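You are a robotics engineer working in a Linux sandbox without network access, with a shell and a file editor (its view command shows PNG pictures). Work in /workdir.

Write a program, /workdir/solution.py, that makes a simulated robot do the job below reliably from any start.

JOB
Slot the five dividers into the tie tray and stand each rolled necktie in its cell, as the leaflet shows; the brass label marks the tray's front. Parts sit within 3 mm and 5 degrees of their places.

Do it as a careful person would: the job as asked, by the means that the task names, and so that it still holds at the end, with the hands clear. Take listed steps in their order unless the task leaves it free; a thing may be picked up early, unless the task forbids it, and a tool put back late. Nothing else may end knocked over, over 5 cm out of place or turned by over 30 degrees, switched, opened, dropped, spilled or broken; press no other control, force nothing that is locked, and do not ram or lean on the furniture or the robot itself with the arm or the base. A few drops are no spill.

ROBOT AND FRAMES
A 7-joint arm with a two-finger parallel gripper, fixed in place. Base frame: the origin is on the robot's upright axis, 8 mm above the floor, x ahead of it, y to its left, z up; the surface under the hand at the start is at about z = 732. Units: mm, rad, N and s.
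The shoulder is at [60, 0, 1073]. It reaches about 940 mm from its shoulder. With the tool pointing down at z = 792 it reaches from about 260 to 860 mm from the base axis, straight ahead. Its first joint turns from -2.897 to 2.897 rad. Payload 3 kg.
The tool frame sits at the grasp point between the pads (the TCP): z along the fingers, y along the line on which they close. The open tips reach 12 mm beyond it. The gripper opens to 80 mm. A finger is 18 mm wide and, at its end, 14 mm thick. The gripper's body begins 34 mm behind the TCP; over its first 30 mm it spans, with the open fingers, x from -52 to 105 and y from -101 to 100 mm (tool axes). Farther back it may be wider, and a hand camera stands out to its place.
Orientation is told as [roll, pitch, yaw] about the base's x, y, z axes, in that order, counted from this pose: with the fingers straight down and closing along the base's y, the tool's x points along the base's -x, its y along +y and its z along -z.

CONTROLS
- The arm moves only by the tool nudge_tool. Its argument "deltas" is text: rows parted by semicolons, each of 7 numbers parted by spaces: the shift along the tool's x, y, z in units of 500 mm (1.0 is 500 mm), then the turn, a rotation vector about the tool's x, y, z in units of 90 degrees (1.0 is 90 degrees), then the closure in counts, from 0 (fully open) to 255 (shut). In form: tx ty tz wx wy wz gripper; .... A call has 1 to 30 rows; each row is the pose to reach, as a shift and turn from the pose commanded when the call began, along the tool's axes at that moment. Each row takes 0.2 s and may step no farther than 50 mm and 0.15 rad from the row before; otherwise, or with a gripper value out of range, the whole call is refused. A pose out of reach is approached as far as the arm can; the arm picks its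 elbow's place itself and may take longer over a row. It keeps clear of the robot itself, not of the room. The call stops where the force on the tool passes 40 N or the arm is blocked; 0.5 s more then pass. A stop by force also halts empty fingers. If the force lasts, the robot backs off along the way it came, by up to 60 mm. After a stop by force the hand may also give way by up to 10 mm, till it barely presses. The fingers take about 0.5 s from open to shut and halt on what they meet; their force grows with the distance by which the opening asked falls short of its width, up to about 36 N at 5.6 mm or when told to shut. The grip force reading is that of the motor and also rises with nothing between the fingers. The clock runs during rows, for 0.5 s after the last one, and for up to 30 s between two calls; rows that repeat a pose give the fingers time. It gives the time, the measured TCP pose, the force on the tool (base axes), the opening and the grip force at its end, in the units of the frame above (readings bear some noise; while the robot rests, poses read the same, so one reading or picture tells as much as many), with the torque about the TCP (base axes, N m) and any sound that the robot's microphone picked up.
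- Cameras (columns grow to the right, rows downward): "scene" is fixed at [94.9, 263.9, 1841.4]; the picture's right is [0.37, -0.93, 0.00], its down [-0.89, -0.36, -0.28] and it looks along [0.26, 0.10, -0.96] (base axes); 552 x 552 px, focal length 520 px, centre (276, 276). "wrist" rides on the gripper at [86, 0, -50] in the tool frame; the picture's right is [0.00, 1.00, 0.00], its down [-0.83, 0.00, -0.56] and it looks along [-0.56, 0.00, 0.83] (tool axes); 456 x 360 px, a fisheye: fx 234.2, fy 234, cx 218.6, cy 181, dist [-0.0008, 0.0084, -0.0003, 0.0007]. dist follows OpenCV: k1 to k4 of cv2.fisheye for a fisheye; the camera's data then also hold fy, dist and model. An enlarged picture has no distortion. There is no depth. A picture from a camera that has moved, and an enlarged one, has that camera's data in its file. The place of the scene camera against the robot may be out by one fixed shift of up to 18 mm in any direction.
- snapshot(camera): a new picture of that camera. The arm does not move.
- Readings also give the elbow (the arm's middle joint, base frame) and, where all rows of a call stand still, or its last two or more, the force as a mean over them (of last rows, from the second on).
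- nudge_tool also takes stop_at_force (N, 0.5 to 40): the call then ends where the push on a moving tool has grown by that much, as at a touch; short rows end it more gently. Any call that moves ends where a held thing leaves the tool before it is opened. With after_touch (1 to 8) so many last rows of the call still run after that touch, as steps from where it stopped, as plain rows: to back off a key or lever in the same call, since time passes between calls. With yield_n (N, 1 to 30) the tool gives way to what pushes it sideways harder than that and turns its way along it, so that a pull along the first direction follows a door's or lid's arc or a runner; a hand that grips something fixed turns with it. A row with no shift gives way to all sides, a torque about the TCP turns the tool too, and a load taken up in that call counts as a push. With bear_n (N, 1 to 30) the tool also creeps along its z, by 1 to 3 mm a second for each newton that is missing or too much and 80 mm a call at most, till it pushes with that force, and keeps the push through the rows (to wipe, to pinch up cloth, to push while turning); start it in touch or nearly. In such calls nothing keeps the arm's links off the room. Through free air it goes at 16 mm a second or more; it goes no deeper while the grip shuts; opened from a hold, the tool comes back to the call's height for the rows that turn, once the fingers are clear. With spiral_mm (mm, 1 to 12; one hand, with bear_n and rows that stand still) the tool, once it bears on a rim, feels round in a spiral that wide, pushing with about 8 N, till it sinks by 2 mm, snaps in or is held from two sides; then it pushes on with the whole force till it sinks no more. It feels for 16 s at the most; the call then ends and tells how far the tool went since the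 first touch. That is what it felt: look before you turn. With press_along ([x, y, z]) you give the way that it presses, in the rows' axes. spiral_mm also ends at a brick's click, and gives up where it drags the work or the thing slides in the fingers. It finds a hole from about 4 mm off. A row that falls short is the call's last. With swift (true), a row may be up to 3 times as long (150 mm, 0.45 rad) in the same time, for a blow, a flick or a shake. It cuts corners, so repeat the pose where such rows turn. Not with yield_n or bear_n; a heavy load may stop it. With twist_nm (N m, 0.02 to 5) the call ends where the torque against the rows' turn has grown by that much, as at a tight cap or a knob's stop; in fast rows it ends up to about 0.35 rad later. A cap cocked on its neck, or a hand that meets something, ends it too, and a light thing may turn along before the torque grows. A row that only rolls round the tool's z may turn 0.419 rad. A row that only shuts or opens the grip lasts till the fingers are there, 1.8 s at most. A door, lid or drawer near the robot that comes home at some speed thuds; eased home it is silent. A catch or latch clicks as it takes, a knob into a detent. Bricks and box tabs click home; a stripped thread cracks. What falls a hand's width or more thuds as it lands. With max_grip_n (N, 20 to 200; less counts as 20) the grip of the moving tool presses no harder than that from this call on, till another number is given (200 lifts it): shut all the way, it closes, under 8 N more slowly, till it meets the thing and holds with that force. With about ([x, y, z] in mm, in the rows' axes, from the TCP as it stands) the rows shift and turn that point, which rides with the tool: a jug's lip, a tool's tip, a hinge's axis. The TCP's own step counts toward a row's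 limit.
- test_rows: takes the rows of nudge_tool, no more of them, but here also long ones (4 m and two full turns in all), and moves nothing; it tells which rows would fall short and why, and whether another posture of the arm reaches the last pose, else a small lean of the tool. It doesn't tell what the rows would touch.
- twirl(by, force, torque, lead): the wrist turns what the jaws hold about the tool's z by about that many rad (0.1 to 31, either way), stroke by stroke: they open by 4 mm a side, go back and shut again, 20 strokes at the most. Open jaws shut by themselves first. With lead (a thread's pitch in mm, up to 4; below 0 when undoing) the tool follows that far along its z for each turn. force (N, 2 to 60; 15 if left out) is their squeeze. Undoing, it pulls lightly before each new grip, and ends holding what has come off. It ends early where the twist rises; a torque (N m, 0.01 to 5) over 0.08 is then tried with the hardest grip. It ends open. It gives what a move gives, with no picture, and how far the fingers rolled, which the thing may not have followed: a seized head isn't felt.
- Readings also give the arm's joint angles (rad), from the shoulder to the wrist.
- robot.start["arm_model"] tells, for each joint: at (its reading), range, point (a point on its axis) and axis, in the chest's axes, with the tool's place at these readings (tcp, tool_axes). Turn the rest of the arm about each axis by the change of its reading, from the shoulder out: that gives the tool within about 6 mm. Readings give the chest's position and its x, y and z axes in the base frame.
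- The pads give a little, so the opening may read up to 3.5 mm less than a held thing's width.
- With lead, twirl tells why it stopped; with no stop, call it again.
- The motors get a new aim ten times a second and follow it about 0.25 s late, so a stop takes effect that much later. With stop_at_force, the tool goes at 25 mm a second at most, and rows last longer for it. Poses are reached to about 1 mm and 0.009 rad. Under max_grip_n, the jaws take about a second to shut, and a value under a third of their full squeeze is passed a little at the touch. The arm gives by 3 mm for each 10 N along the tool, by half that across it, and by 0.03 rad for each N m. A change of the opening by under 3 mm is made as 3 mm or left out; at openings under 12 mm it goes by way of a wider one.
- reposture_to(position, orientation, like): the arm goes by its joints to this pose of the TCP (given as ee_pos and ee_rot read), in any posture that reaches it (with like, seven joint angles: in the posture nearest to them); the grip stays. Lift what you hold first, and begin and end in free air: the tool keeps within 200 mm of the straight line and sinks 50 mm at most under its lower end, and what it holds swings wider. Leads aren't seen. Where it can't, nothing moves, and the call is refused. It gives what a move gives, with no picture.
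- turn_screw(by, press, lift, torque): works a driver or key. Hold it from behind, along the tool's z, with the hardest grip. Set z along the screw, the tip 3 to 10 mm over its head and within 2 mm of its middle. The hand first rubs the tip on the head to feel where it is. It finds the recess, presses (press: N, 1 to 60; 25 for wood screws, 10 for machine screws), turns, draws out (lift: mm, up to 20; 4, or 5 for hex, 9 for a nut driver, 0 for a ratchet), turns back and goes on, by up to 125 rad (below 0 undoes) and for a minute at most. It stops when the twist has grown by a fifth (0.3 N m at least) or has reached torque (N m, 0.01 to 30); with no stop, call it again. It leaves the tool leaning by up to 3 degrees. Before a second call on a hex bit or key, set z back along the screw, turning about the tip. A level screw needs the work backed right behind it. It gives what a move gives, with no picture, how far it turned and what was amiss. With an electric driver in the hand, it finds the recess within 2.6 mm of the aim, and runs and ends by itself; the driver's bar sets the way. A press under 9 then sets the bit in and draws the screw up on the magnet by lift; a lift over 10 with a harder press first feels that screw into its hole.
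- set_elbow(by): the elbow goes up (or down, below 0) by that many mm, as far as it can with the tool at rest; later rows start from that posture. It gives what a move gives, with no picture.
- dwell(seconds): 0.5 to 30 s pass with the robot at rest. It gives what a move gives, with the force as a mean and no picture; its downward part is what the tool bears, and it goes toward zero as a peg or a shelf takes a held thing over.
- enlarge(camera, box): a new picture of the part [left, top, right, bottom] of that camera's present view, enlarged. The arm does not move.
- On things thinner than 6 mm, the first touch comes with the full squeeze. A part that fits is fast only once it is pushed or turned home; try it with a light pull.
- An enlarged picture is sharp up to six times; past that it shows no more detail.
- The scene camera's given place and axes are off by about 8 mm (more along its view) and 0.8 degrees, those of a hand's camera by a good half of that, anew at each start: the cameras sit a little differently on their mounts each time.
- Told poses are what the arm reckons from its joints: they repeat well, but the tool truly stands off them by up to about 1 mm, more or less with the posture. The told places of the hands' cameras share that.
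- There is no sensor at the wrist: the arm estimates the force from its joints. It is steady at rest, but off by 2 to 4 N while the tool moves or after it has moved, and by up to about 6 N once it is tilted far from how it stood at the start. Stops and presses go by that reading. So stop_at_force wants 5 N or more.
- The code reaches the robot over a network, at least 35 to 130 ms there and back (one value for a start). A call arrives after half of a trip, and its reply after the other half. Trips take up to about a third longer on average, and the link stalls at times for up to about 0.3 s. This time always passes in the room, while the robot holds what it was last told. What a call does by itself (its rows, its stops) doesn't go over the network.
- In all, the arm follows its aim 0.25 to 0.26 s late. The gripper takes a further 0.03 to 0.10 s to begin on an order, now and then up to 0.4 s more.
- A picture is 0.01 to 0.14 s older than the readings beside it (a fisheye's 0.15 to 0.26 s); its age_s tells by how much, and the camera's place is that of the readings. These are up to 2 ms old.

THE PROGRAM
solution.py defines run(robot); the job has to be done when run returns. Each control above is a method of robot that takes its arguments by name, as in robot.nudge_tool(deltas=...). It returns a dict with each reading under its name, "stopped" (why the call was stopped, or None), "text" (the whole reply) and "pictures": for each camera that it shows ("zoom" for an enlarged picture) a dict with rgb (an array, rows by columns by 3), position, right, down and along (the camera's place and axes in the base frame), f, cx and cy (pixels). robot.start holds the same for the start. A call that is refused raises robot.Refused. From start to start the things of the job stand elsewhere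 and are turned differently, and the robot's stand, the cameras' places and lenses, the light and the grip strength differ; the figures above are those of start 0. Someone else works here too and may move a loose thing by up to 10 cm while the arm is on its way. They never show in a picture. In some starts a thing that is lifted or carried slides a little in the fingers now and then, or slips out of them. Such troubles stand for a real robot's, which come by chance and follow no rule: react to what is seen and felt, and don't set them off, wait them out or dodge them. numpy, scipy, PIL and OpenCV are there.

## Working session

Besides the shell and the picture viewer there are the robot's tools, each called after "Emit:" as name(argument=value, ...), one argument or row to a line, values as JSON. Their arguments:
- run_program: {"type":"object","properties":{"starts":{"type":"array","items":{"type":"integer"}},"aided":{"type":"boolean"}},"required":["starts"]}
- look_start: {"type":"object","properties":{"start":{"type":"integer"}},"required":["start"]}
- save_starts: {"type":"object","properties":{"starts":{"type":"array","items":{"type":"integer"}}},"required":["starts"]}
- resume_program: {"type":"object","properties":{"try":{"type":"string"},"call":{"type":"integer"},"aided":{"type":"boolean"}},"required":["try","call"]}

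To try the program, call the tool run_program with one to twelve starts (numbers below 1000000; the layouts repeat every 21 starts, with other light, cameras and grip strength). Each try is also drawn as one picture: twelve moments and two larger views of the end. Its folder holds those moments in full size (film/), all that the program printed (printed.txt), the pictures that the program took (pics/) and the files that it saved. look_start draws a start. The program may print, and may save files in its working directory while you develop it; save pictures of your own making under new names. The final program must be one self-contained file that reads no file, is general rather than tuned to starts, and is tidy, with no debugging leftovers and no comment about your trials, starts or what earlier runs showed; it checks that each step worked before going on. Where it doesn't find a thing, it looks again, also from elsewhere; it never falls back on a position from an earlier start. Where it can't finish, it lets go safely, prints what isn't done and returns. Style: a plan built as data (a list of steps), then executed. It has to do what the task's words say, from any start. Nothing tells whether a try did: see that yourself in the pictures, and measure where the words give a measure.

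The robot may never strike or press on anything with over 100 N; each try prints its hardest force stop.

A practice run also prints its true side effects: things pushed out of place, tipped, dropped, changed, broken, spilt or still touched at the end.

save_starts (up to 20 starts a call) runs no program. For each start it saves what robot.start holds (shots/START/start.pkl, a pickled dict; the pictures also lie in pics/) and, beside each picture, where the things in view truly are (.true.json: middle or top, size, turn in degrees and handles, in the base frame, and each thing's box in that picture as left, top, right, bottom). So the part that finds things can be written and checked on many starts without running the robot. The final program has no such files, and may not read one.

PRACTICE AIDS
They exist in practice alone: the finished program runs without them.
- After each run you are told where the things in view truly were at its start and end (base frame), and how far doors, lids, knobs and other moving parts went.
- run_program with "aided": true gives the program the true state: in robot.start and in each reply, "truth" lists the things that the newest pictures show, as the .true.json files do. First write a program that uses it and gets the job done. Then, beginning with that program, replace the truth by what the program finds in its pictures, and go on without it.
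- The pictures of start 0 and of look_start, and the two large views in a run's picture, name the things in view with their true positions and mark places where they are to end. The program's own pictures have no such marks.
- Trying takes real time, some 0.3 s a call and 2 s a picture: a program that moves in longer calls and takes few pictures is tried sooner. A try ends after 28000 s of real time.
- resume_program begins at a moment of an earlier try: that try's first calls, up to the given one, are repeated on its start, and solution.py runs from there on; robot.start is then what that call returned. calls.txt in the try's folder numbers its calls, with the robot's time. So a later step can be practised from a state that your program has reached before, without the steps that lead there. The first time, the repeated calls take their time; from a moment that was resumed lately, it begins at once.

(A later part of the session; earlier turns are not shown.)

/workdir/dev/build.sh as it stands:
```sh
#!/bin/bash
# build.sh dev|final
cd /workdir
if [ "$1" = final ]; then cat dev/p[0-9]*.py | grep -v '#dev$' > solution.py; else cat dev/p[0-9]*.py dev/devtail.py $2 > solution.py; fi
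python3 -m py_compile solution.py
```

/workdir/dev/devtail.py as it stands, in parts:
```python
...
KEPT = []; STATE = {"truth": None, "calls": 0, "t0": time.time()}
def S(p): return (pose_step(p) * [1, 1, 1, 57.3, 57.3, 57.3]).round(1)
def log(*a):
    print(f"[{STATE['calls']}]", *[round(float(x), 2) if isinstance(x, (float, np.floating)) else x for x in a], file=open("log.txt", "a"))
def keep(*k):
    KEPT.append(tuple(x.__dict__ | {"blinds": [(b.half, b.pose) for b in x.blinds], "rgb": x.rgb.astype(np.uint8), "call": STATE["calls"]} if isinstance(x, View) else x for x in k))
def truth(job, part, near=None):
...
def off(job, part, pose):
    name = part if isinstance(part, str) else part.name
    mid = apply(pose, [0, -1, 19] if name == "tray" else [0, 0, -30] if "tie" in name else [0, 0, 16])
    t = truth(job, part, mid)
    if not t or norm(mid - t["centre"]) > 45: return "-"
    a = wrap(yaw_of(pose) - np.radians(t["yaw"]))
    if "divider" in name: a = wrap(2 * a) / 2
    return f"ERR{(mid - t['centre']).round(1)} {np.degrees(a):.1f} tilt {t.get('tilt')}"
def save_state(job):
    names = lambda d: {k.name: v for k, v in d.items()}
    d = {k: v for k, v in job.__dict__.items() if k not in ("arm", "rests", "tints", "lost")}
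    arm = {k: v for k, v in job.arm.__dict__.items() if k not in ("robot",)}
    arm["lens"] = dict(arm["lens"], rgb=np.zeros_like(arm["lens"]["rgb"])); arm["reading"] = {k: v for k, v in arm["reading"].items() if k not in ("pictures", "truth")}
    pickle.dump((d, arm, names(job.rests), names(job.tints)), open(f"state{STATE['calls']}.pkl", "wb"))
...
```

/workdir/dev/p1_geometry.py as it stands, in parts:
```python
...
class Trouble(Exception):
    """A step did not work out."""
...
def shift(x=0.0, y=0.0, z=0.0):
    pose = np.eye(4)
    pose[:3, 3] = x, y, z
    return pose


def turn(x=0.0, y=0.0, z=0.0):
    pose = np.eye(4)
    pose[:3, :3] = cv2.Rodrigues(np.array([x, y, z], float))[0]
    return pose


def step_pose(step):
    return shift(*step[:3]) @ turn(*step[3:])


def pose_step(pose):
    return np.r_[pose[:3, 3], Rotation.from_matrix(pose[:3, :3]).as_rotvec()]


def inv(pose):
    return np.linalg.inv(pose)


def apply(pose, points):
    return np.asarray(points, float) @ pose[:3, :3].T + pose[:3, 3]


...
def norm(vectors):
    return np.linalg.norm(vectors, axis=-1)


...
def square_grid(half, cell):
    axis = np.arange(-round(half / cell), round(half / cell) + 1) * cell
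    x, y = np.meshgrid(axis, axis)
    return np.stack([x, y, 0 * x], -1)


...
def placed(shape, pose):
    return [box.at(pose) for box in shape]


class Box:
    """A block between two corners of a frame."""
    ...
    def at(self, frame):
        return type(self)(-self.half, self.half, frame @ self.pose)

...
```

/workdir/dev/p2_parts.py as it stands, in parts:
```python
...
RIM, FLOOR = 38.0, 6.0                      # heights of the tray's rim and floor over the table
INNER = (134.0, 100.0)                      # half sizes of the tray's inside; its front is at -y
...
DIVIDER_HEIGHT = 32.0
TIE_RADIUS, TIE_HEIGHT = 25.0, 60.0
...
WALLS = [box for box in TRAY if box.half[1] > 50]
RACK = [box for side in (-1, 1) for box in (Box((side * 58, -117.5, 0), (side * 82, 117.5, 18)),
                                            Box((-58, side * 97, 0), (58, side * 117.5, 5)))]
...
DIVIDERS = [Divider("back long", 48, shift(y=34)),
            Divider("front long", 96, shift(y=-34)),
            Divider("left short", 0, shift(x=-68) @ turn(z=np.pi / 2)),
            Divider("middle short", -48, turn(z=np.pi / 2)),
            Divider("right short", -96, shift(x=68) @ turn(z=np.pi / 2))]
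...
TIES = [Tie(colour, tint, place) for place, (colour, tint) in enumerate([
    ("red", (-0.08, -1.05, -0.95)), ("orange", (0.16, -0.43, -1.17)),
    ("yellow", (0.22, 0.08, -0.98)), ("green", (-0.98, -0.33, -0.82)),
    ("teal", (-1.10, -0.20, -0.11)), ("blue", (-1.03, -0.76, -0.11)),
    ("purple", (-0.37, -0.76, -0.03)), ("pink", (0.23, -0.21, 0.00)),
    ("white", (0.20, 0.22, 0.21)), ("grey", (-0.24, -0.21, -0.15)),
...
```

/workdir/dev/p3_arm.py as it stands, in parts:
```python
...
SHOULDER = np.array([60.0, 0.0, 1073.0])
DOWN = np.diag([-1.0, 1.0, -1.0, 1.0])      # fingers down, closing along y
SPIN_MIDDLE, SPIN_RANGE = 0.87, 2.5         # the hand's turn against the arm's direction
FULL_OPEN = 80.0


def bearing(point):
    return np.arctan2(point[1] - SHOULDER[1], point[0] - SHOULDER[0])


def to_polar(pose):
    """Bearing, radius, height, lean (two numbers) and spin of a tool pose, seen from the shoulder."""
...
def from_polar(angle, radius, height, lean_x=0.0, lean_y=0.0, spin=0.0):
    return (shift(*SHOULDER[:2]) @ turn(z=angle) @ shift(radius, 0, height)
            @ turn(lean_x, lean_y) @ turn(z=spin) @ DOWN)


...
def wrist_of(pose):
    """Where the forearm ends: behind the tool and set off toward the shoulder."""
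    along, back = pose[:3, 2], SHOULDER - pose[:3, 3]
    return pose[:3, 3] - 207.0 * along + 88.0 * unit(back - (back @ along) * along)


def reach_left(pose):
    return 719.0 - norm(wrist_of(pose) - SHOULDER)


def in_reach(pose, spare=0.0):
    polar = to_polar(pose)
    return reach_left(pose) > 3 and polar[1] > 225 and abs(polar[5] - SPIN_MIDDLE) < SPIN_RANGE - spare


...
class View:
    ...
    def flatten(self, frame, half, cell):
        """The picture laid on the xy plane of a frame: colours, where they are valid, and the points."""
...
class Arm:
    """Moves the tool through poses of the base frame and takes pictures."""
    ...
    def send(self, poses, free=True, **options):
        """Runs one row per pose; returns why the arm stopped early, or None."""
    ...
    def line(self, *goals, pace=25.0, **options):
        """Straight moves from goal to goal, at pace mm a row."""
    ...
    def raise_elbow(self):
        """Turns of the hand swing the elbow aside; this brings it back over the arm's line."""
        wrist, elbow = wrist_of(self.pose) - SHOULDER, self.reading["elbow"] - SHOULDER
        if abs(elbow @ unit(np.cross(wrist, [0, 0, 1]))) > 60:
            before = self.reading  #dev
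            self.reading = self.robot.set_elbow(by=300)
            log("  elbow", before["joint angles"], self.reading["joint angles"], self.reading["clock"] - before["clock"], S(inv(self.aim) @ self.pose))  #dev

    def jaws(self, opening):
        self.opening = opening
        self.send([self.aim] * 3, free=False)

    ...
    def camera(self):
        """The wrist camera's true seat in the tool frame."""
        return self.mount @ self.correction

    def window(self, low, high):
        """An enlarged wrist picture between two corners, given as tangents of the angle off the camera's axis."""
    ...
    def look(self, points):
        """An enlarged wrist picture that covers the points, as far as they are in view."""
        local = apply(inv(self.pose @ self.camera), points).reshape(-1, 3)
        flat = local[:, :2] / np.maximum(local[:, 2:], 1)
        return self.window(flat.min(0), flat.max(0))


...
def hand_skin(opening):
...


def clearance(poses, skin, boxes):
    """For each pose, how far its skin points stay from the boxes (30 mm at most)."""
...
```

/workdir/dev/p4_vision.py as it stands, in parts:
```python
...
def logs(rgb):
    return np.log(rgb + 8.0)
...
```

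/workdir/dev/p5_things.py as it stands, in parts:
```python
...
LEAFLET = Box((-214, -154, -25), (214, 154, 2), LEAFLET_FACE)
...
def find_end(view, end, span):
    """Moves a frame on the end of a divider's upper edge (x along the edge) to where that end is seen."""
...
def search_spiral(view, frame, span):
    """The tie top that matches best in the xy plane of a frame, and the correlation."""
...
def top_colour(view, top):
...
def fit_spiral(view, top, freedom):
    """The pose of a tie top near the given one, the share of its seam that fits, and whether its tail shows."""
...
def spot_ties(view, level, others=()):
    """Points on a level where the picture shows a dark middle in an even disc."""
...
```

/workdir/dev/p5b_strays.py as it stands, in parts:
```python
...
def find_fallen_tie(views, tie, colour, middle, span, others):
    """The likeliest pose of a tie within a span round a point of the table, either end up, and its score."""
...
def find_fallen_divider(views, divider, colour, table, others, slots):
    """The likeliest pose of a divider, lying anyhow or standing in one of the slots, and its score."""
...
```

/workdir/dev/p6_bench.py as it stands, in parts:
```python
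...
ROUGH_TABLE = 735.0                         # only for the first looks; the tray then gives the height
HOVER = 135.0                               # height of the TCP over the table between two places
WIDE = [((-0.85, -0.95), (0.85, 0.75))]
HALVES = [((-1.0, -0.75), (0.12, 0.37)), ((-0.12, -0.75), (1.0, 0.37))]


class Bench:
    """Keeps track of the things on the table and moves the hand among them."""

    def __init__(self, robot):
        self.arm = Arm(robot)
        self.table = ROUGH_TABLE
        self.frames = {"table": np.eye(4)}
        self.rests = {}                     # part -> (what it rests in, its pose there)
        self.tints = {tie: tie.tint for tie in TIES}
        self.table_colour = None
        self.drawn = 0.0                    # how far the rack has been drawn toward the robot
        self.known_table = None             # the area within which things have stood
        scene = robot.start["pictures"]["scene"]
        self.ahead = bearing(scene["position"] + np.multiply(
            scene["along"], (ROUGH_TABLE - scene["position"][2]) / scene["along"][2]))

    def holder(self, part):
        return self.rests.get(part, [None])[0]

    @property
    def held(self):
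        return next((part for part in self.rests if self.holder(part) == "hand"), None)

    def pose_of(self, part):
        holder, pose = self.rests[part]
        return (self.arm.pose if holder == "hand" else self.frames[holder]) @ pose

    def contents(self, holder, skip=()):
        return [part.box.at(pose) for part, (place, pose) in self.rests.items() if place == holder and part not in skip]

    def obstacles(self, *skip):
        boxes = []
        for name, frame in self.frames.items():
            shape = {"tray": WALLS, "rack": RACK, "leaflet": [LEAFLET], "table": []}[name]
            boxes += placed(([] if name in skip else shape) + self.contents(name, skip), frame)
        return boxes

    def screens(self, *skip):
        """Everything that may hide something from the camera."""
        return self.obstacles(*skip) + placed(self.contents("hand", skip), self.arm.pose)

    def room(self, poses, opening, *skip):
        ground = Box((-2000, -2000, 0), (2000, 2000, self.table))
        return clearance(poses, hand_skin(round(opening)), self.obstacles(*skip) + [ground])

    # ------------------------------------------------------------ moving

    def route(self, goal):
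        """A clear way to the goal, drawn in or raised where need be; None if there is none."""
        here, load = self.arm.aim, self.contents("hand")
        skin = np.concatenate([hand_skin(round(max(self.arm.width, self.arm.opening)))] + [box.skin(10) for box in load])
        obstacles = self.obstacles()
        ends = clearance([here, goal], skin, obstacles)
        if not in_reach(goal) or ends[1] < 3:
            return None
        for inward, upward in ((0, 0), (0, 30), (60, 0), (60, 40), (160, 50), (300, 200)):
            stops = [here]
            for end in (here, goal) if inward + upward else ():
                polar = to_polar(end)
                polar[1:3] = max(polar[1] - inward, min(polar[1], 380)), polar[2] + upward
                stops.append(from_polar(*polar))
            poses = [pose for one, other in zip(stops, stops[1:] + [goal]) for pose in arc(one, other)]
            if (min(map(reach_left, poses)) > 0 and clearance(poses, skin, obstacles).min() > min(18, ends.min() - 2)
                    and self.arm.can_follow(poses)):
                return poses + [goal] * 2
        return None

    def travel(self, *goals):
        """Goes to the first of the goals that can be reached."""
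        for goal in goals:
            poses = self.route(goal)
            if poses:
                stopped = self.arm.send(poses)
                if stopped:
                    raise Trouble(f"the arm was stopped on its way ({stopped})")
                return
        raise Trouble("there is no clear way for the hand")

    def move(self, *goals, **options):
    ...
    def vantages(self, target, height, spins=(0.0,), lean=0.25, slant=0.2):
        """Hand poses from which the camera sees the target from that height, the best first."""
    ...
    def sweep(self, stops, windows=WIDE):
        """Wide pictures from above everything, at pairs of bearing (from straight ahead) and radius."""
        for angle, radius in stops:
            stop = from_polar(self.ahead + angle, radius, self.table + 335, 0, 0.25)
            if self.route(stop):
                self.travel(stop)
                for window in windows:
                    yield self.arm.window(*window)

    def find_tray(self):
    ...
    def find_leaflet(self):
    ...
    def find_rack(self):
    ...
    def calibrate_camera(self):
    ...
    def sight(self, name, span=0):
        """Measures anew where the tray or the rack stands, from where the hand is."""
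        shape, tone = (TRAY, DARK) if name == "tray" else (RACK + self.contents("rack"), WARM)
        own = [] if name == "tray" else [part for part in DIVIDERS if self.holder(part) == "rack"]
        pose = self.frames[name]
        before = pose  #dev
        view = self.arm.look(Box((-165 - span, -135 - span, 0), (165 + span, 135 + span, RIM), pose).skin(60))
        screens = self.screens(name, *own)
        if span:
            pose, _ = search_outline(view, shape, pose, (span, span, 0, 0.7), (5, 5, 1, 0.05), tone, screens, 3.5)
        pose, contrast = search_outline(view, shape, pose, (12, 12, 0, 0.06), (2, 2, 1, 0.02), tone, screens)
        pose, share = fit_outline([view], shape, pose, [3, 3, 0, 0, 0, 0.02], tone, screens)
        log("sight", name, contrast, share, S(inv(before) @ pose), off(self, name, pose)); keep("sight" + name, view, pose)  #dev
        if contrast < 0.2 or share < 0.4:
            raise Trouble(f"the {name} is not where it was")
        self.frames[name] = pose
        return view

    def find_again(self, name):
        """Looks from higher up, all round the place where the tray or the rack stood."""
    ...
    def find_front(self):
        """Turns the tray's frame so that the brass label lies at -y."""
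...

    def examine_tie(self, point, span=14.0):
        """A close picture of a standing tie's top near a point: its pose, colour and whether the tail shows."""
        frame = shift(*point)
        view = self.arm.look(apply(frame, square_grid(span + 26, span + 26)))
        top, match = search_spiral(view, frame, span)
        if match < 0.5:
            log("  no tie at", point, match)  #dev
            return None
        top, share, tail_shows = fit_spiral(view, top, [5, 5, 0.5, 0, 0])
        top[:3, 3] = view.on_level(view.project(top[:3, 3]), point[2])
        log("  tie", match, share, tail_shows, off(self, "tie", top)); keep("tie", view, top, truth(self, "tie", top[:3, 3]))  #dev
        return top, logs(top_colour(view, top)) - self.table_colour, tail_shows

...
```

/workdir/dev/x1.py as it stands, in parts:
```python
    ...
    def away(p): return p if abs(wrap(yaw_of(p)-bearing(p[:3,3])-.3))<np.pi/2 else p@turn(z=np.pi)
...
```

```bash
cd /workdir; python3 - <<'E'
p='dev/p6_bench.py'; s=open(p).read()
a=s.index('class Bench'); b=s.index('    # ------------------------------------------------------------ moving')
s=s[:a]+'''class Bench:
    """Keeps track of the things on the table and moves the hand among them."""

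    def __init__(self, robot):
        self.arm = Arm(robot)
        self.table = ROUGH_TABLE
        self.frames = {"table": np.eye(4), "loose": np.eye(4)}
        self.rests = {}                     # part -> (the frame that holds it or "hand", its pose there)
        self.last_seen = {}                 # part -> where it was when it went missing
        self.tints = {tie: tie.tint for tie in TIES}
        self.table_colour = None
        self.known_table = None             # the area within which things stood at first
        scene = robot.start["pictures"]["scene"]
        self.ahead = bearing(scene["position"] + np.multiply(
            scene["along"], (ROUGH_TABLE - scene["position"][2]) / scene["along"][2]))

    def holder(self, part):
        return self.rests.get(part, [None])[0]

    def parts_in(self, holder):
        return [part for part in DIVIDERS + TIES if self.holder(part) == holder]

    @property
    def held(self):
        return next(iter(self.parts_in("hand")), None)

    def pose_of(self, part):
        holder, pose = self.rests[part]
        return (self.arm.pose if holder == "hand" else self.frames[holder]) @ pose

    def box_of(self, part):
        return part.box.at(self.pose_of(part))

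    def lose(self, part):
        self.last_seen[part] = self.box_of(part).pose[:2, 3]
        del self.rests[part]

    def contents(self, holder, skip=()):
        return [part.box.at(self.rests[part][1]) for part in self.parts_in(holder) if part not in skip]

    def obstacles(self, *skip):
        boxes = []
        for name, frame in self.frames.items():
            shape = {"tray": WALLS, "rack": RACK, "leaflet": [LEAFLET]}.get(name, [])
            boxes += placed(([] if name in skip else shape) + self.contents(name, skip), frame)
        return boxes

    def screens(self, *skip):
        """Everything that may hide something from the camera."""
        return self.obstacles(*skip) + placed(self.contents("hand", skip), self.arm.pose)

    def room(self, poses, opening, *skip):
        """For each pose, how far hand and wrist stay from the table and the things on it."""
        ground = Box((-2000, -2000, 0), (2000, 2000, self.table))
        floor = Box((-INNER[0], -INNER[1], 0), (*INNER, FLOOR), self.frames["tray"])
        wrists = np.array([wrist_of(pose)[2] for pose in poses]) - self.table - TIE_HEIGHT - WRIST_RADIUS
        return np.minimum(clearance(poses, hand_skin(round(opening)), self.obstacles(*skip) + [ground, floor]), wrists)

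'''+s[b:]
s=s.replace('''        """Goes to the first of the goals that can be reached."""
        for goal in goals:
            poses = self.route(goal)
            if poses:
                stopped = self.arm.send(poses)
                if stopped:
                    raise Trouble(f"the arm was stopped on its way ({stopped})")
                return
        raise Trouble("there is no clear way for the hand")
''','''        if not self.try_travel(*goals):
            raise Trouble("there is no clear way for the hand")
''')
s=s.replace('''    def travel(self''','''    def try_travel(self, *goals):
        """Goes to the first of the goals that can be reached; False if there is none."""
        self.arm.raise_elbow()
        poses = next(filter(None, map(self.route, goals)), None)
        stopped = poses and self.arm.send(poses)
        if stopped:
            raise Trouble(f"the arm was stopped on its way ({stopped})")
        return poses is not None

    def travel(self''')
s=s.replace('''            stop = from_polar(self.ahead + angle, radius, self.table + 335, 0, 0.25)
            if self.route(stop):
                self.travel(stop)
''','''            if self.try_travel(from_polar(self.ahead + angle, radius, self.table + 335, 0, 0.25)):
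''')
s=s.replace('''[part for part in DIVIDERS if self.holder(part) == "rack"]''','''self.parts_in("rack")''')
a=s.index('    def examine_tie')
s=s[:a]+'''    def sight_end(self, divider, pose, span):
        """Corrects a standing divider's pose along its length, by a close look at the end under the camera."""
        end = pose @ shift(-divider.length / 2, 0, DIVIDER_HEIGHT)
        view = self.arm.look(apply(end, square_grid(span + 10, span + 10)))
        found, contrast = find_end(view, end, span)
        log("end", contrast, S(inv(end) @ found), off(self, divider, pose @ shift((inv(end) @ found)[0, 3]))); keep("end", view, end, found)  #dev
        if contrast < 0.1:
            self.lose(divider)
            raise Trouble(f"the {divider.name} is not where it was")
        self.tints.setdefault(divider, logs(view.flatten(found @ shift(6), 1, 0.5)[0].mean((0, 1))) - self.table_colour)
        return pose @ shift((inv(end) @ found)[0, 3])

    def examine_tie(self, pose, span=14.0):
        """A close look at the end of a tie that faces the camera; None if there is no tie near that pose."""
        eye = (self.arm.pose @ self.arm.camera)[:3, 3]
        face = max((pose, pose @ shift(z=-TIE_HEIGHT) @ turn(x=np.pi)), key=lambda end: apply(inv(end), eye)[2])
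        view = self.arm.look(apply(face, square_grid(span + 26, span + 26)))
        (top, match), (bottom, mirrored) = (search_spiral(view, face @ turn(x=flip), span) for flip in (0, np.pi))
        if max(match, mirrored) < 0.5:
            log("  no tie at", face[:3, 3], match, mirrored); keep("notie", view, face)  #dev
            return None
        end, share, tail_shows = fit_spiral(view, top if match > mirrored else bottom, [5, 5, 0.5, 0, 0])
        eye_height, end_height = apply(inv(face), [view.eye, end[:3, 3]])[:, 2]
        end[:3, 3] = view.eye + (end[:3, 3] - view.eye) * eye_height / (eye_height - end_height)
        log("  tie", match, mirrored, share, tail_shows, off(self, "tie", end))  #dev
        return Sighting(end if match > mirrored else end @ shift(z=TIE_HEIGHT),
                        logs(top_colour(view, end)) - self.table_colour, tail_shows and apply(inv(end), view.eye)[1] > 0)

    def new_ties(self, view, known):
        """Sightings of the ties that stand on the table in a picture, apart from those at known poses."""
        hidden = self.screens(*self.parts_in("table")) + [Box((-142, -108, 0), (142, 108, 70), self.frames["tray"])]
        spots = [shift(*spot) for spot in spot_ties(view, self.table + TIE_HEIGHT, hidden)
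                 if all(norm(spot[:2] - pose[:2, 3]) > 12 for pose in known)]
        return [found for found in map(self.examine_tie, spots)
                if found and all(norm((found.pose - pose)[:2, 3]) > 12 for pose in known)]

    def find_ties(self):
        """Finds the ties that stand on the table and tells them apart by colour."""
        for tie in self.parts_in("table"):
            self.lose(tie)
        wanted, found = [tie for tie in TIES if tie not in self.rests], []
        for view in self.sweep(SURVEY_STOPS if wanted else [], HALVES):
            if self.table_colour is None:
                self.table_colour = logs(np.median(view.rgb[100:-100], axis=(0, 1)))
            found += self.new_ties(view, [sighting.pose for sighting in found])
            if len(found) >= len(wanted):
                break
        if not found:
            return
        differences = np.array([[sighting.tint - self.tints[tie] for tie in wanted] for sighting in found])
        cast = np.zeros(3)
        for _ in range(3):
            rows, columns = optimize.linear_sum_assignment(norm(differences - cast) ** 2)
            cast = np.median(differences[rows, columns], axis=0) * (len(rows) > 4)
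        for row, column in zip(rows, columns):
            self.rests[wanted[column]], self.tints[wanted[column]] = ("table", found[row].pose), found[row].tint
            log("TINT", wanted[column].name, found[row][1], found[row][1] - cast, off(self, wanted[column], found[row][0]))  #dev

    def look_round(self, region):
        """Pictures of a region from above and from all sides that the arm can get to."""
        middle, views = region.pose[:3, 3], []
        for spin, lean, slant in ((0, 0.5, 0.05), (-1.4, 0.1, 0.5), (0, 0.1, 0.55), (1.5, 0.1, 0.5), (2.9, 0.1, 0.45)):
            if self.try_travel(*self.vantages(middle, 290, [spin, 0.8 * spin], lean, slant)):
                views.append(self.arm.look(region.skin(100)))
        return views

    def spot_stray(self, part, middle, span):
        """The pose of a part that lies anyhow within a span round a point, or None."""
        middle = np.r_[middle, self.table]
        views = self.look_round(Box((-span, -span, 0), (span, span, 50), shift(*middle)))
        colour, others = self.tints[part] + self.table_colour, self.obstacles()
        keep("stray", part.name, colour, middle, span, [(type(b).__name__, b.half, b.pose) for b in others], dict(self.frames), STATE["truth"], *views)  #dev
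        if len(views) < 2:
            return None
        if part in TIES:
            pose, score = find_fallen_tie(views, part, colour, middle, span, others)
        else:
            slots = self.frames["rack"] @ part.in_rack, self.frames["tray"] @ part.in_tray
            pose, score = find_fallen_divider(views, part, colour, self.table, others, slots)
        log("stray", part.name, len(views), score, S(pose), off(self, part, pose))  #dev
        return pose if score > 0.25 else None

    def find_stray(self, part):
        """Looks for a part where it was last seen and then all over the table, and takes a closer look at it."""
        places = [from_polar(self.ahead + angle, radius, 0)[:2, 3] for angle, radius in SURVEY_STOPS[:8]]
        last = self.last_seen.get(part, places[0])
        for place in [last] + sorted(places, key=lambda place: norm(place - last)):
            pose = self.spot_stray(part, place, 200)
            if pose is not None:
                pose = self.spot_stray(part, (pose @ part.box.pose)[:2, 3], 0.7 * part.box.half.max() + 35)
            if pose is not None:
                self.rests[part] = self.settle(part, pose)
                return
        raise Trouble(f"the {part.name} was not found")

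    def settle(self, part, pose):
        """What holds a part that was found in a pose, and its pose there."""
        middle = (pose @ part.box.pose)[:3, 3]
        if part in DIVIDERS:
            for holder, slot, play in (("tray", part.in_tray, 1.8), ("rack", part.in_rack, 5)):
                if part.box.at(self.frames[holder] @ slot).distance(part.box.at(pose).skin(300)).max() < play and pose[2, 2] > 0:
                    return holder, slot
        elif pose[2, 2] > 0.97:
            in_tray = (np.abs(apply(inv(self.frames["tray"]), middle)[:2]) < INNER).all()
            top = self.table + FLOOR * in_tray + TIE_HEIGHT
            if abs(pose[2, 3] - top) < 7:
                return "loose" if in_tray else "table", shift(*middle[:2], top)
        return "loose", pose


'''
s=s.replace('''HALVES = [''','''SURVEY_STOPS = [(-0.4, 420), (-0.4, 700), (-0.85, 680), (-0.95, 420), (0.1, 380), (0.05, 700),
                (0.55, 680), (0.7, 400), (-0.2, 560), (-0.65, 560), (-1.3, 560)]
HALVES = [''')
s=s.replace('''

class Bench''','''
Sighting = collections.namedtuple("Sighting", "pose tint tail_is_sure")


class Bench''')
open(p,'w').write(s)
p='dev/p1_geometry.py'; s=open(p).read(); s='import collections\n'+s; open(p,'w').write(s)
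p='dev/p3_arm.py'; s=open(p).read(); s=s.replace('FULL_OPEN = 80.0\n','FULL_OPEN = 80.0\nWRIST_RADIUS = 58.0\n'); open(p,'w').write(s)
E
cat > dev/p7_job.py <<'E'
# ---------------------------------------------------------------- grips and motions

CARRY = 78.0                                # a carried part's height over the table, clear of the ties
END_TO_GRIP = 81.5                          # a held divider's near end stays in the camera's view
FACE_OPENING, EDGE_OPENING, TIE_OPENING = 26.0, 44.0, 64.0
CAGE = 14.0                                 # an opening in which a divider stands loose but cannot fall
IN_PADS = np.array([1, 0, 1, 0, 1, 0])      # the shifts and turns that closing pads do not square up
ROLL = 0.3

# A divider goes in leaning, so that one lower edge finds the slots: first its near end, which is drawn
# against wall and rib, then its far end. Rows: gap of the near end from its wall; that end's shift
# toward the rib and height over the rim; the same for the far end; the lean.
OVER_SLOTS = (2.2, 0.3, 8.0, 0.0, 16.0, ROLL)
INTO_SLOTS = [(2.2, 0.3, -2.0, 0.0, 6.0, ROLL),
              (-1.0, 3.0, -3.5, 0.0, 4.0, ROLL),
              (-1.5, 2.8, -3.5, 0.0, -2.0, ROLL),
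              (-1.5, 2.8, -3.5, 3.0, -3.5, ROLL),
              (-1.2, 3.4, -6.0, 3.6, -6.0, 0.0),
              (-1.0, 3.4, -12.0, 3.6, -12.0, 0.0)]
HOME = (-1.0, 3.4, -33.0, 3.6, -33.0, 0.0)

# A fallen divider is laid across the tray's rim, where one pad tips it up on its lower edge.
# Rows: the divider's slope, the hand's lean, the opening, and the pad's distance from the divider.
RIM_STANDS = [shift(12, 0, RIM) @ turn(z=np.pi / 2), shift(126, 0, RIM) @ turn(z=-np.pi / 2)]
TIPPING = [(0.0, 0.58, 80, 10), (0.0, 0.58, 80, -1), (0.3, 0.58, 80, -1), (0.6, 0.55, 80, -1),
           *[(0.85, 0.45, opening, -1) for opening in np.linspace(80, CAGE, 7)],
           (1.15, 0.2, CAGE, -1), (1.4, 0.0, CAGE, 0)]

# Grips on a tie, the best first: the hand's angle to the tie's axis, and the TCP's distance
# from that axis and below the tie's top.
TIE_STYLES = [(0, 0, 12), (0.2, 0, 12), (0.4, 0, 12), (0.6, 0, 11), (0.75, 3, 9), (0.8, 9, 7), (0.8, 14, 6),
              (1.05, 6, 22), (1.05, 13, 22), (1.57, 8, 30), (-1.57, 8, 30), (1.57, 20, 30), (-1.57, 20, 30),
              (2.1, 6, 38), (2.62, 0, 48)]


def divider_grip(divider):
    return shift(END_TO_GRIP - divider.length / 2, 0, DIVIDER_HEIGHT - 8) @ DOWN


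def fallen_divider_grips(divider):
    """Sets of grips on a divider in any pose, the best first, each with the width that it holds."""
    marks = np.linspace(-1, 1, 11) * (divider.length / 2 - 12)
    for roll, lean in ((0, 0), (0.25, 0), (0, 0.3), (0.5, 0), (0.4, 0.3), (0, 0.6), (0.4, 0.6)):
        turns = [turn(x=way) @ turn(z=flip) for way in {roll, -roll} for flip in (0, np.pi)]
        tips = 12 * np.cos(lean) + 9.5 * np.sin(lean)
        for depth in (18, 10):
            yield 4, [shift(x, 0, DIVIDER_HEIGHT) @ way @ shift(z=tips - depth) @ turn(y=lean) @ DOWN
                      for x in marks for way in turns]
        for depth in (5, 3, 1.3):
            yield 32, [shift(x, 0, DIVIDER_HEIGHT / 2) @ turn(x=side * np.pi / 2) @ way
                       @ shift(z=tips - depth - 16 * np.sin(roll)) @ turn(y=lean) @ DOWN
                       for x in marks for side in (-1, 1) for way in turns]


def slotting_pose(divider, side, stage):
    """The divider's pose at a stage of going in, in the frame of its final place."""
    gap, near_y, near_z, far_y, far_z, roll = stage
    length = divider.length
    return (shift(gap - length / 2 - 0.5, side * near_y, DIVIDER_HEIGHT + near_z)
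            @ turn(z=side * (far_y - near_y) / length) @ turn(y=(near_z - far_z) / length)
            @ turn(x=-side * roll) @ shift(length / 2, -2 * side, 0))


def sloping_pose(slope):
    """A divider that is tipped over its lower edge, in the frame in which it would stand."""
    return shift(y=-2) @ turn(x=np.pi / 2 - slope) @ shift(y=2)


def tipping_hand(stage, flip):
    """The hand's pose at a stage of tipping a divider up, in the frame in which that will stand."""
    slope, lean, opening, gap = stage
    edge = apply(sloping_pose(slope), [0, -2, DIVIDER_HEIGHT]) - [0, gap, 0]
    return shift(*edge) @ turn(x=lean) @ shift(0, opening / 2, 1) @ turn(z=flip) @ DOWN


def tie_grips(lean, back, depth):
    return [turn(z=angle) @ shift(back * np.sign(lean), 0, -depth) @ turn(y=lean) @ DOWN
            for angle in np.arange(48) * np.pi / 24]


# ---------------------------------------------------------------- the steps of the job

class Job(Bench):

    def __init__(self, robot):
        super().__init__(robot)
        self.drawn = 0.0                    # how far the rack has been drawn toward the robot
        self.grip_views = []                # spots on the held part, with their pictures as it was taken

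    def survey(self):
        self.rests.update({divider: ("rack", divider.in_rack) for divider in DIVIDERS})
        self.find_tray()
        self.find_leaflet()
        self.calibrate_camera()
        self.find_leaflet()
        self.find_rack()
        self.find_ties()
        self.find_front()
        self.known_table = spatial.Delaunay([box.pose[:2, 3] for box in self.obstacles()])

    # ------------------------------------------------------------ handling any part

    def above(self, pose, height=HOVER):
        return shift(z=self.table + height - pose[2, 3]) @ pose

    def choose_grip(self, grips, opening, need, places, *skip):
        """The grip that leaves the hand room at all places and turns it least; None if none has the room needed."""
        grips = [grip for grip in grips if all((place @ grip)[2, 2] < -0.3 and in_reach(place @ grip, 0.15) for place in places)]
        if not grips:
            return None
        hands = [[place @ grip for grip in grips] for place in places]
        rooms = np.min([self.room(poses, opening, *skip) for poses in hands], axis=0)
        polar = np.array([[to_polar(pose) for pose in poses] for poses in hands])
        effort = (0.5 * np.abs(polar[..., 5]) + 6 * norm(polar[..., 3:5])).sum(0) + 0.01 * norm(np.array(grips)[:, :3, 3])
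        merit = np.where(rooms > need, np.minimum(rooms, 9) - effort, -np.inf)
        return grips[merit.argmax()] if rooms.max() > need else None

    def lower(self, goal, slack):
        """Goes down to the goal, slowly over the last stretch, where a touch ends the move too."""
        self.move(shift(z=slack) @ goal, pace=5, stop_at_force=10)
        self.arm.line(goal, pace=1, free=False, stop_at_force=7)

    def close_on(self, part, pose, grip, width):
        self.arm.jaws(0)
        if abs(self.arm.width - width) > 2 + 0.15 * width:
            raise Trouble(f"the {part.name} is not between the fingers")
        held = step_pose(pose_step(inv(self.arm.pose) @ pose @ grip) * IN_PADS) @ inv(grip)
        self.rests[part] = "hand", held
        spots = [held] if part in TIES else [held @ shift(x - part.length / 2, 0, DIVIDER_HEIGHT) for x in (7, 58)]
        self.grip_views = [(spot, self.look_at_grip(spot)) for spot in spots]
        log("held", part.name, self.arm.width, off(self, part, self.pose_of(part))); maybe_slide(self)  #dev

    def look_at_grip(self, spot):
        half = 26 if self.held in TIES else 8
        return self.arm.look(apply(self.arm.pose @ spot, square_grid(half, half)))

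    def has_slid(self):
        compare = tie_has_slid if self.held in TIES else divider_has_slid
        return any(compare(view, self.look_at_grip(spot), spot) for spot, view in self.grip_views)

    def at_carry_height(self, hand):
        lowest = self.held.box.at(hand @ self.rests[self.held][1]).skin(300)[:, 2].min()
        return shift(z=max(self.table + CARRY - lowest, 0)) @ hand

    def lift(self):
        start, end = self.arm.aim, self.at_carry_height(self.arm.aim)
        if end[2, 3] > start[2, 3] + 3:
            self.move(*[shift(z=rise) @ start for rise in (2, 5, 9, 15) if start[2, 3] + rise < end[2, 3]], end, pace=15)

    def hand_for(self, pose):
        """The hand pose that puts the held part in a pose of the tray's frame."""
        return self.frames["tray"] @ pose @ inv(self.rests[self.held][1])

    def carry_over_tray(self, pose):
        self.lift()
        self.travel(self.at_carry_height(self.hand_for(pose)))
        self.sight("tray")

    def release(self, holder, pose):
        self.rests[self.held] = holder, pose
        self.arm.jaws(self.arm.width + 12)
        self.move(self.above(self.arm.aim), pace=15)

    # ------------------------------------------------------------ dividers

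    def rack_pose(self, divider, rack):
        """The divider's frame in the rack, turned so that its grip lies on the robot's side."""
        ways = [rack @ divider.in_rack @ turn(z=flip) for flip in (0, np.pi)]
        ways = [way for way in ways if abs(to_polar(way @ DOWN)[5] - SPIN_MIDDLE) < SPIN_RANGE - 0.2]
        return max(ways, key=lambda way: reach_left(way @ divider_grip(divider)))

    def grasp_in_rack(self, divider, grip):
        self.arm.opening = FACE_OPENING
        self.travel(self.above(self.rack_pose(divider, self.frames["rack"]) @ grip))
        self.sight("rack")
        pose = self.rack_pose(divider, self.frames["rack"])
        self.move(pose @ shift(self.arm.camera[0, 3] - divider.length / 2, 0, DIVIDER_HEIGHT + 45) @ DOWN)
        pose = self.sight_end(divider, pose, 10)
        self.move(shift(z=28) @ pose @ grip)
        self.move(pose @ grip, pace=5, stop_at_force=10)
        self.close_on(divider, pose, grip, 4)

    def slide_rack(self, distance):
        """Draws the rack along its rails, by the foremost divider."""
        handle, rack = DIVIDERS[-1], self.frames["rack"]
        skin = np.concatenate([box.skin(10) for box in RACK + self.contents("rack")])
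        way = [rack @ shift(y=-step) for step in np.linspace(0, distance, 8)]
        if clearance(way, skin, self.obstacles("rack", *self.parts_in("rack"))).min() < 1:
            raise Trouble("something stands in the rack's way")
        self.grasp_in_rack(handle, shift(z=DIVIDER_HEIGHT - 8) @ DOWN)
        rack, start = self.frames["rack"], shift(z=1) @ self.arm.aim
        self.arm.line(start, shift(*-distance * rack[:3, 1]) @ start, pace=5, stop_at_force=12)
        moved = (start - self.arm.aim)[:3, 3] @ rack[:3, 1]
        self.frames["rack"], self.drawn = rack @ shift(y=-moved), self.drawn + moved
        self.release("rack", handle.in_rack)
        self.sight("rack")
        if abs(moved - distance) > 3:
            raise Trouble("the rack did not slide all the way")

    def draw_rack_near(self, divider):
        for distance in range(0, 200, 10):
            grip = self.rack_pose(divider, self.frames["rack"] @ shift(y=-distance)) @ divider_grip(divider)
            if reach_left(grip) > (12 if distance else 5):
                if distance:
                    self.slide_rack(distance)
                return

    def put_rack_back(self):
        if self.drawn > 5:
            self.slide_rack(-self.drawn)

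    def tipping_places(self, divider):
        """The stands on the rim, each with a turn of the hand, at which there is room to tip a divider up."""
        for stand, flip in itertools.product(RIM_STANDS, (0, np.pi)):
            hands = [self.frames["tray"] @ stand @ tipping_hand(stage, flip) for stage in TIPPING]
            if all(in_reach(hand, 0.15) and self.room([hand], stage[2], divider)[0] > 1 for hand, stage in zip(hands, TIPPING)):
                yield stand, flip

    def grasp_fallen_divider(self, divider):
        pose = self.pose_of(divider)
        flat = [shift(z=6) @ self.frames["tray"] @ stand @ sloping_pose(0) for stand, _ in self.tipping_places(divider)]
        for width, grips in fallen_divider_grips(divider):
            opening = FACE_OPENING if width == 4 else EDGE_OPENING
            for places in [[pose]] if width == 4 else [[pose, place] for place in flat]:
                grip = self.choose_grip(grips, opening, -0.5, places, divider)
                if grip is not None:
                    log("fallen grip", width, S(grip), self.room([pose @ grip], opening, divider))  #dev
                    self.arm.opening = opening
                    self.travel(self.above(pose @ grip @ shift(z=-20)))
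                    self.move(pose @ grip @ shift(z=-20), pace=10)
                    self.move(pose @ grip @ shift(z=-4), pace=3, stop_at_force=10)
                    self.arm.line(pose @ grip @ shift(z=1), pace=0.6, free=False, stop_at_force=6)
                    self.close_on(divider, pose, grip, width)
                    return
        raise Trouble(f"the hand has no room to take the fallen {divider.name}")

    def tip_divider_up(self, divider):
        """Lays a divider that is held by its edges across the rim and raises it between the fingers."""
        for stand, flip in self.tipping_places(divider):
            flat = stand @ sloping_pose(0)
            if in_reach(self.hand_for(flat)):
                break
        else:
            raise Trouble(f"there is no room to raise the {divider.name}")
        self.carry_over_tray(flat)
        self.lower(shift(z=4) @ self.hand_for(flat), 6)
        self.release("loose", self.frames["tray"] @ flat)
        hands = [self.frames["tray"] @ stand @ tipping_hand(stage, flip) for stage in TIPPING]
        self.arm.opening = FULL_OPEN
        self.travel(self.above(hands[0]))
        self.move(shift(z=25) @ hands[0], pace=10)
        for hand, (_, _, opening, _) in zip(hands, TIPPING):
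            self.arm.opening = opening
            self.move(hand, pace=3, stop_at_force=12)
            keep("tip", self.arm.window((-.7, -.6), (.7, .7)))  #dev
        return stand @ turn(z=flip)

    def stand_divider_on_rim(self, divider):
        """Stands a divider that is held by its faces across the rim."""
        held = self.rests[divider][1]
        grip = inv(held @ turn(z=np.pi * (held[0, 0] > 0)))
        self.rests[divider] = "hand", inv(step_pose(pose_step(grip @ DOWN) * IN_PADS) @ DOWN)
        stands = [stand @ turn(z=flip) for stand in RIM_STANDS for flip in (0, np.pi)]
        stand = max(stands, key=lambda stand: (in_reach(self.hand_for(stand), 0.15),
                                               min(self.room([self.hand_for(stand)], CAGE)[0], 5)))
        self.carry_over_tray(stand)
        self.lower(self.hand_for(stand), 25)
        return stand

    def renew_grip(self, divider):
        """Takes a held divider anew as it stands on the rim: squarely, and at the right distance from its end."""
        stand = self.tip_divider_up(divider) if self.arm.width > CAGE else self.stand_divider_on_rim(divider)
        pose, grip = self.frames["tray"] @ stand, divider_grip(divider)
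        self.rests[divider] = "loose", pose
        self.arm.jaws(CAGE)
        for span in (16, 6):
            self.move(pose @ grip, pace=3, stop_at_force=12)
            pose = self.sight_end(divider, pose, span)
        self.move(pose @ grip, pace=3)
        self.close_on(divider, pose, grip, 4)

    def insert_divider(self, divider):
        def pose(flip, side, stage):
            return divider.in_tray @ turn(z=flip) @ slotting_pose(divider, side, stage)

        def merit(way):
            hands = [self.hand_for(pose(*way, stage)) for stage in (OVER_SLOTS, INTO_SLOTS[3], HOME)]
            return (all(in_reach(hand, 0.15) for hand in hands),
                    min(self.room(hands, 4, *DIVIDERS).min(), 11) - 3 * abs(to_polar(hands[0])[5]))

        way = max(itertools.product((0, np.pi), (-1, 1)), key=merit)
        self.carry_over_tray(shift(z=85) @ pose(*way, HOME))
        if self.has_slid():
            raise Trouble(f"the {divider.name} has slid in the fingers")
        self.move(self.hand_for(pose(*way, OVER_SLOTS)), pace=10)
        self.move(*[self.hand_for(pose(*way, stage)) for stage in INTO_SLOTS], pace=1, free=False, stop_at_force=20)
        self.move(shift(z=2.5) @ self.hand_for(pose(*way, HOME)), pace=3, free=False, stop_at_force=20)
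        self.arm.line(self.hand_for(pose(*way, HOME)), pace=1, free=False, stop_at_force=10)
        if self.has_slid():
            raise Trouble(f"the {divider.name} has slid in the fingers")
        self.release("tray", divider.in_tray)

    def check_divider(self, divider):
        """Makes sure that both ends of a divider are in their slots."""
        self.sight("tray")
        spin = to_polar(self.arm.aim)[5]
        self.travel(*self.vantages(self.box_of(divider).pose[:3, 3], 250, [spin, 0], 0.45, 0.1))
        view = self.sight("tray")
        ends = [self.pose_of(divider) @ turn(z=flip) @ shift(-divider.length / 2, 0, DIVIDER_HEIGHT) for flip in (0, np.pi)]
        for end in ends:
            found, contrast = find_end(self.arm.look(apply(end, square_grid(20, 20))), end, 4)
            log("check end", contrast, S(inv(end) @ found)[:2])  #dev
            if contrast < 0.1 or norm((found - end)[:3, 3]) > 2.5:
                self.lose(divider)
                raise Trouble(f"the {divider.name} does not sit in its slots")

    def slot_divider(self, divider):
        if self.holder(divider) == "loose":
            self.grasp_fallen_divider(divider)
        if self.holder(divider) == "hand":
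            self.renew_grip(divider)
        if self.holder(divider) == "rack":
            self.draw_rack_near(divider)
            self.grasp_in_rack(divider, divider_grip(divider))
        if self.holder(divider) == "hand":
            self.insert_divider(divider)
            self.check_divider(divider)

    # ------------------------------------------------------------ ties

    def grip_for(self, tie, *skip):
        """The best grip that the hand has room for, if possible one that also suits the tie's cell."""
        here, cell = self.pose_of(tie), self.frames["tray"] @ tie.in_tray
        for style, places in [(TIE_STYLES[0], [here, cell])] + [(style, [here]) for style in TIE_STYLES]:
            grip = self.choose_grip(tie_grips(*style), TIE_OPENING, 1.5, places, tie, *skip)
            if grip is not None:
                log("style", style, len(places))  #dev
                return grip
        return None

    def make_room(self, tie):
        """Moves the tie that is most in the way of taking this one."""
        others = [other for other in self.parts_in("table") if other is not tie]
        grip = self.grip_for(tie, *others)
        if grip is None:
            raise Trouble(f"the hand cannot get at the {tie.name}")
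        hand, skin = self.pose_of(tie) @ grip, hand_skin(TIE_OPENING)
        for other in sorted(others, key=lambda other: clearance([hand], skin, [self.box_of(other)])[0]):
            if self.grip_for(other) is not None:
                self.grasp_tie(other)
                self.park_tie(other)
                return

    def grasp_tie(self, tie):
        self.arm.opening = TIE_OPENING
        self.travel(self.above(self.pose_of(tie) @ self.grip_for(tie), 120))
        found = self.examine_tie(self.pose_of(tie))
        if found:
            self.rests[tie] = self.holder(tie), found.pose
        elif self.holder(tie) == "table":
            raise Trouble(f"the {tie.name} is not where it was")
        if self.new_ties(self.arm.window(*WIDE[0]), [self.pose_of(other) for other in self.parts_in("table")]):
            raise Trouble("a tie has been moved")
        pose, grip = self.pose_of(tie), self.grip_for(tie)
        if grip is None:
            raise Trouble(f"the hand has no room to take the {tie.name}")
        if norm(pose_step(inv(self.arm.aim) @ pose @ grip)[3:]) > 0.3:
            self.travel(self.above(pose @ grip, 120))
        self.move(shift(z=36) @ pose @ grip)
        self.move(pose @ grip, pace=5, stop_at_force=10)
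        self.close_on(tie, pose, grip, 2 * TIE_RADIUS)

    def free_spots(self, near):
        """Points on the table with room round them, the handiest first."""
        grid = apply(shift(*near[:2], self.table + 15), square_grid(600, 15)).reshape(-1, 3)
        radius = norm(grid[:, :2] - SHOULDER[:2])
        grid = grid[(self.known_table.find_simplex(grid[:, :2]) >= 0) & (radius > 380) & (radius < 720)]
        things = self.obstacles() + [Box((-142, -108, 0), (142, 108, RIM), self.frames["tray"]),
                                     Box((-82, -118, 0), (82, 118, RIM), self.frames["rack"])]
        gap = np.min([box.distance(grid) for box in things], axis=0)
        grid, gap = grid[gap > 42], gap[gap > 42]
        return grid[np.argsort(norm(grid - near) - 6 * np.minimum(gap, 70)), :2]

    def park_tie(self, tie):
        """Stands the held tie on a free spot or, if the grip does not allow that, lays it there with its top to the robot."""
        held = self.rests[tie][1]
        lean = np.arctan2(held[0, 2], -held[2, 2])
        stands = -0.55 < lean < 1.2
        tilt = lean if stands else lean - np.sign(lean) * np.pi / 2
        spins = np.arange(-1.4, 3.2, 0.35) if stands else np.array([0, -0.5, 0.5, -1, 1]) + np.pi * (lean < 0)
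        spins = sorted(spins, key=lambda spin: abs(spin - to_polar(self.arm.aim)[5]))
        self.lift()
        for spot in self.free_spots(self.arm.aim[:3, 3]):
            middle = np.r_[spot, self.table + (TIE_HEIGHT / 2 if stands else TIE_RADIUS)]
            hands = [turn(z=bearing(spot) + spin) @ turn(y=tilt) @ DOWN for spin in spins]
            hands = [shift(*middle - (hand @ held @ tie.box.pose)[:3, 3]) @ hand for hand in hands]
            for hand, room in zip(hands, self.room(hands, TIE_OPENING)):
                if room > 3 and in_reach(hand, 0.15) and self.try_travel(self.at_carry_height(hand)):
                    log("park", lean, to_polar(hand), room)  #dev
                    self.move(shift(z=40) @ hand, pace=10)
                    self.lower(shift(z=-3) @ hand, 18)
                    self.release(*self.settle(tie, hand @ held))
                    return
        raise Trouble(f"there is no free spot for the {tie.name}")

    def seat_tie(self, tie):
        """Stands the held tie in its cell, or parks it for a better grip."""
        hand = self.hand_for(tie.in_tray)
        if hand[2, 2] < -0.995 and in_reach(hand) and self.room([hand], TIE_OPENING)[0] > 0.5:
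            self.carry_over_tray(tie.in_tray)
            if not self.has_slid():
                self.move(shift(z=38) @ self.hand_for(tie.in_tray), pace=15)
                self.lower(self.hand_for(tie.in_tray), 3)
                self.release("tray", tie.in_tray)
                return
        self.park_tie(tie)

    def check_tie(self, tie, distance, angle):
        """Looks at a tie in its cell; if it is off by more than that, it counts as loose again."""
        found = self.examine_tie(self.pose_of(tie))
        if not found:
            self.lose(tie)
            raise Trouble(f"the {tie.name} does not stand in its cell")
        miss = pose_step(inv(self.pose_of(tie)) @ found.pose)
        log("SEAT", S(inv(self.pose_of(tie)) @ found.pose), found.tail_is_sure)  #dev
        if norm(miss[:3]) > distance or found.tail_is_sure and norm(miss[3:]) > angle:
            self.rests[tie] = "loose", found.pose

    def stand_tie(self, tie):
        if self.held not in (None, tie):
            self.park_tie(self.held)
        for _ in range(12):
            if self.holder(tie) is None:
                self.find_stray(tie)
            elif self.holder(tie) == "hand":
                self.seat_tie(tie)
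            elif self.holder(tie) != "tray" and self.grip_for(tie) is None:
                self.make_room(tie)
            elif self.holder(tie) != "tray":
                self.grasp_tie(tie)
            else:
                if norm((self.arm.aim - self.pose_of(tie))[:2, 3]) > 20:
                    self.travel(*self.vantages(self.pose_of(tie)[:3, 3], 180))
                self.sight("tray")
                self.check_tie(tie, 1.8, 0.07)
                if self.holder(tie) == "tray":
                    return
        raise Trouble(f"the {tie.name} did not come to stand in its cell")

    # ------------------------------------------------------------ finishing and mishaps

    def inspect(self):
        """Looks at all ties once more and puts right any that has been nudged since."""
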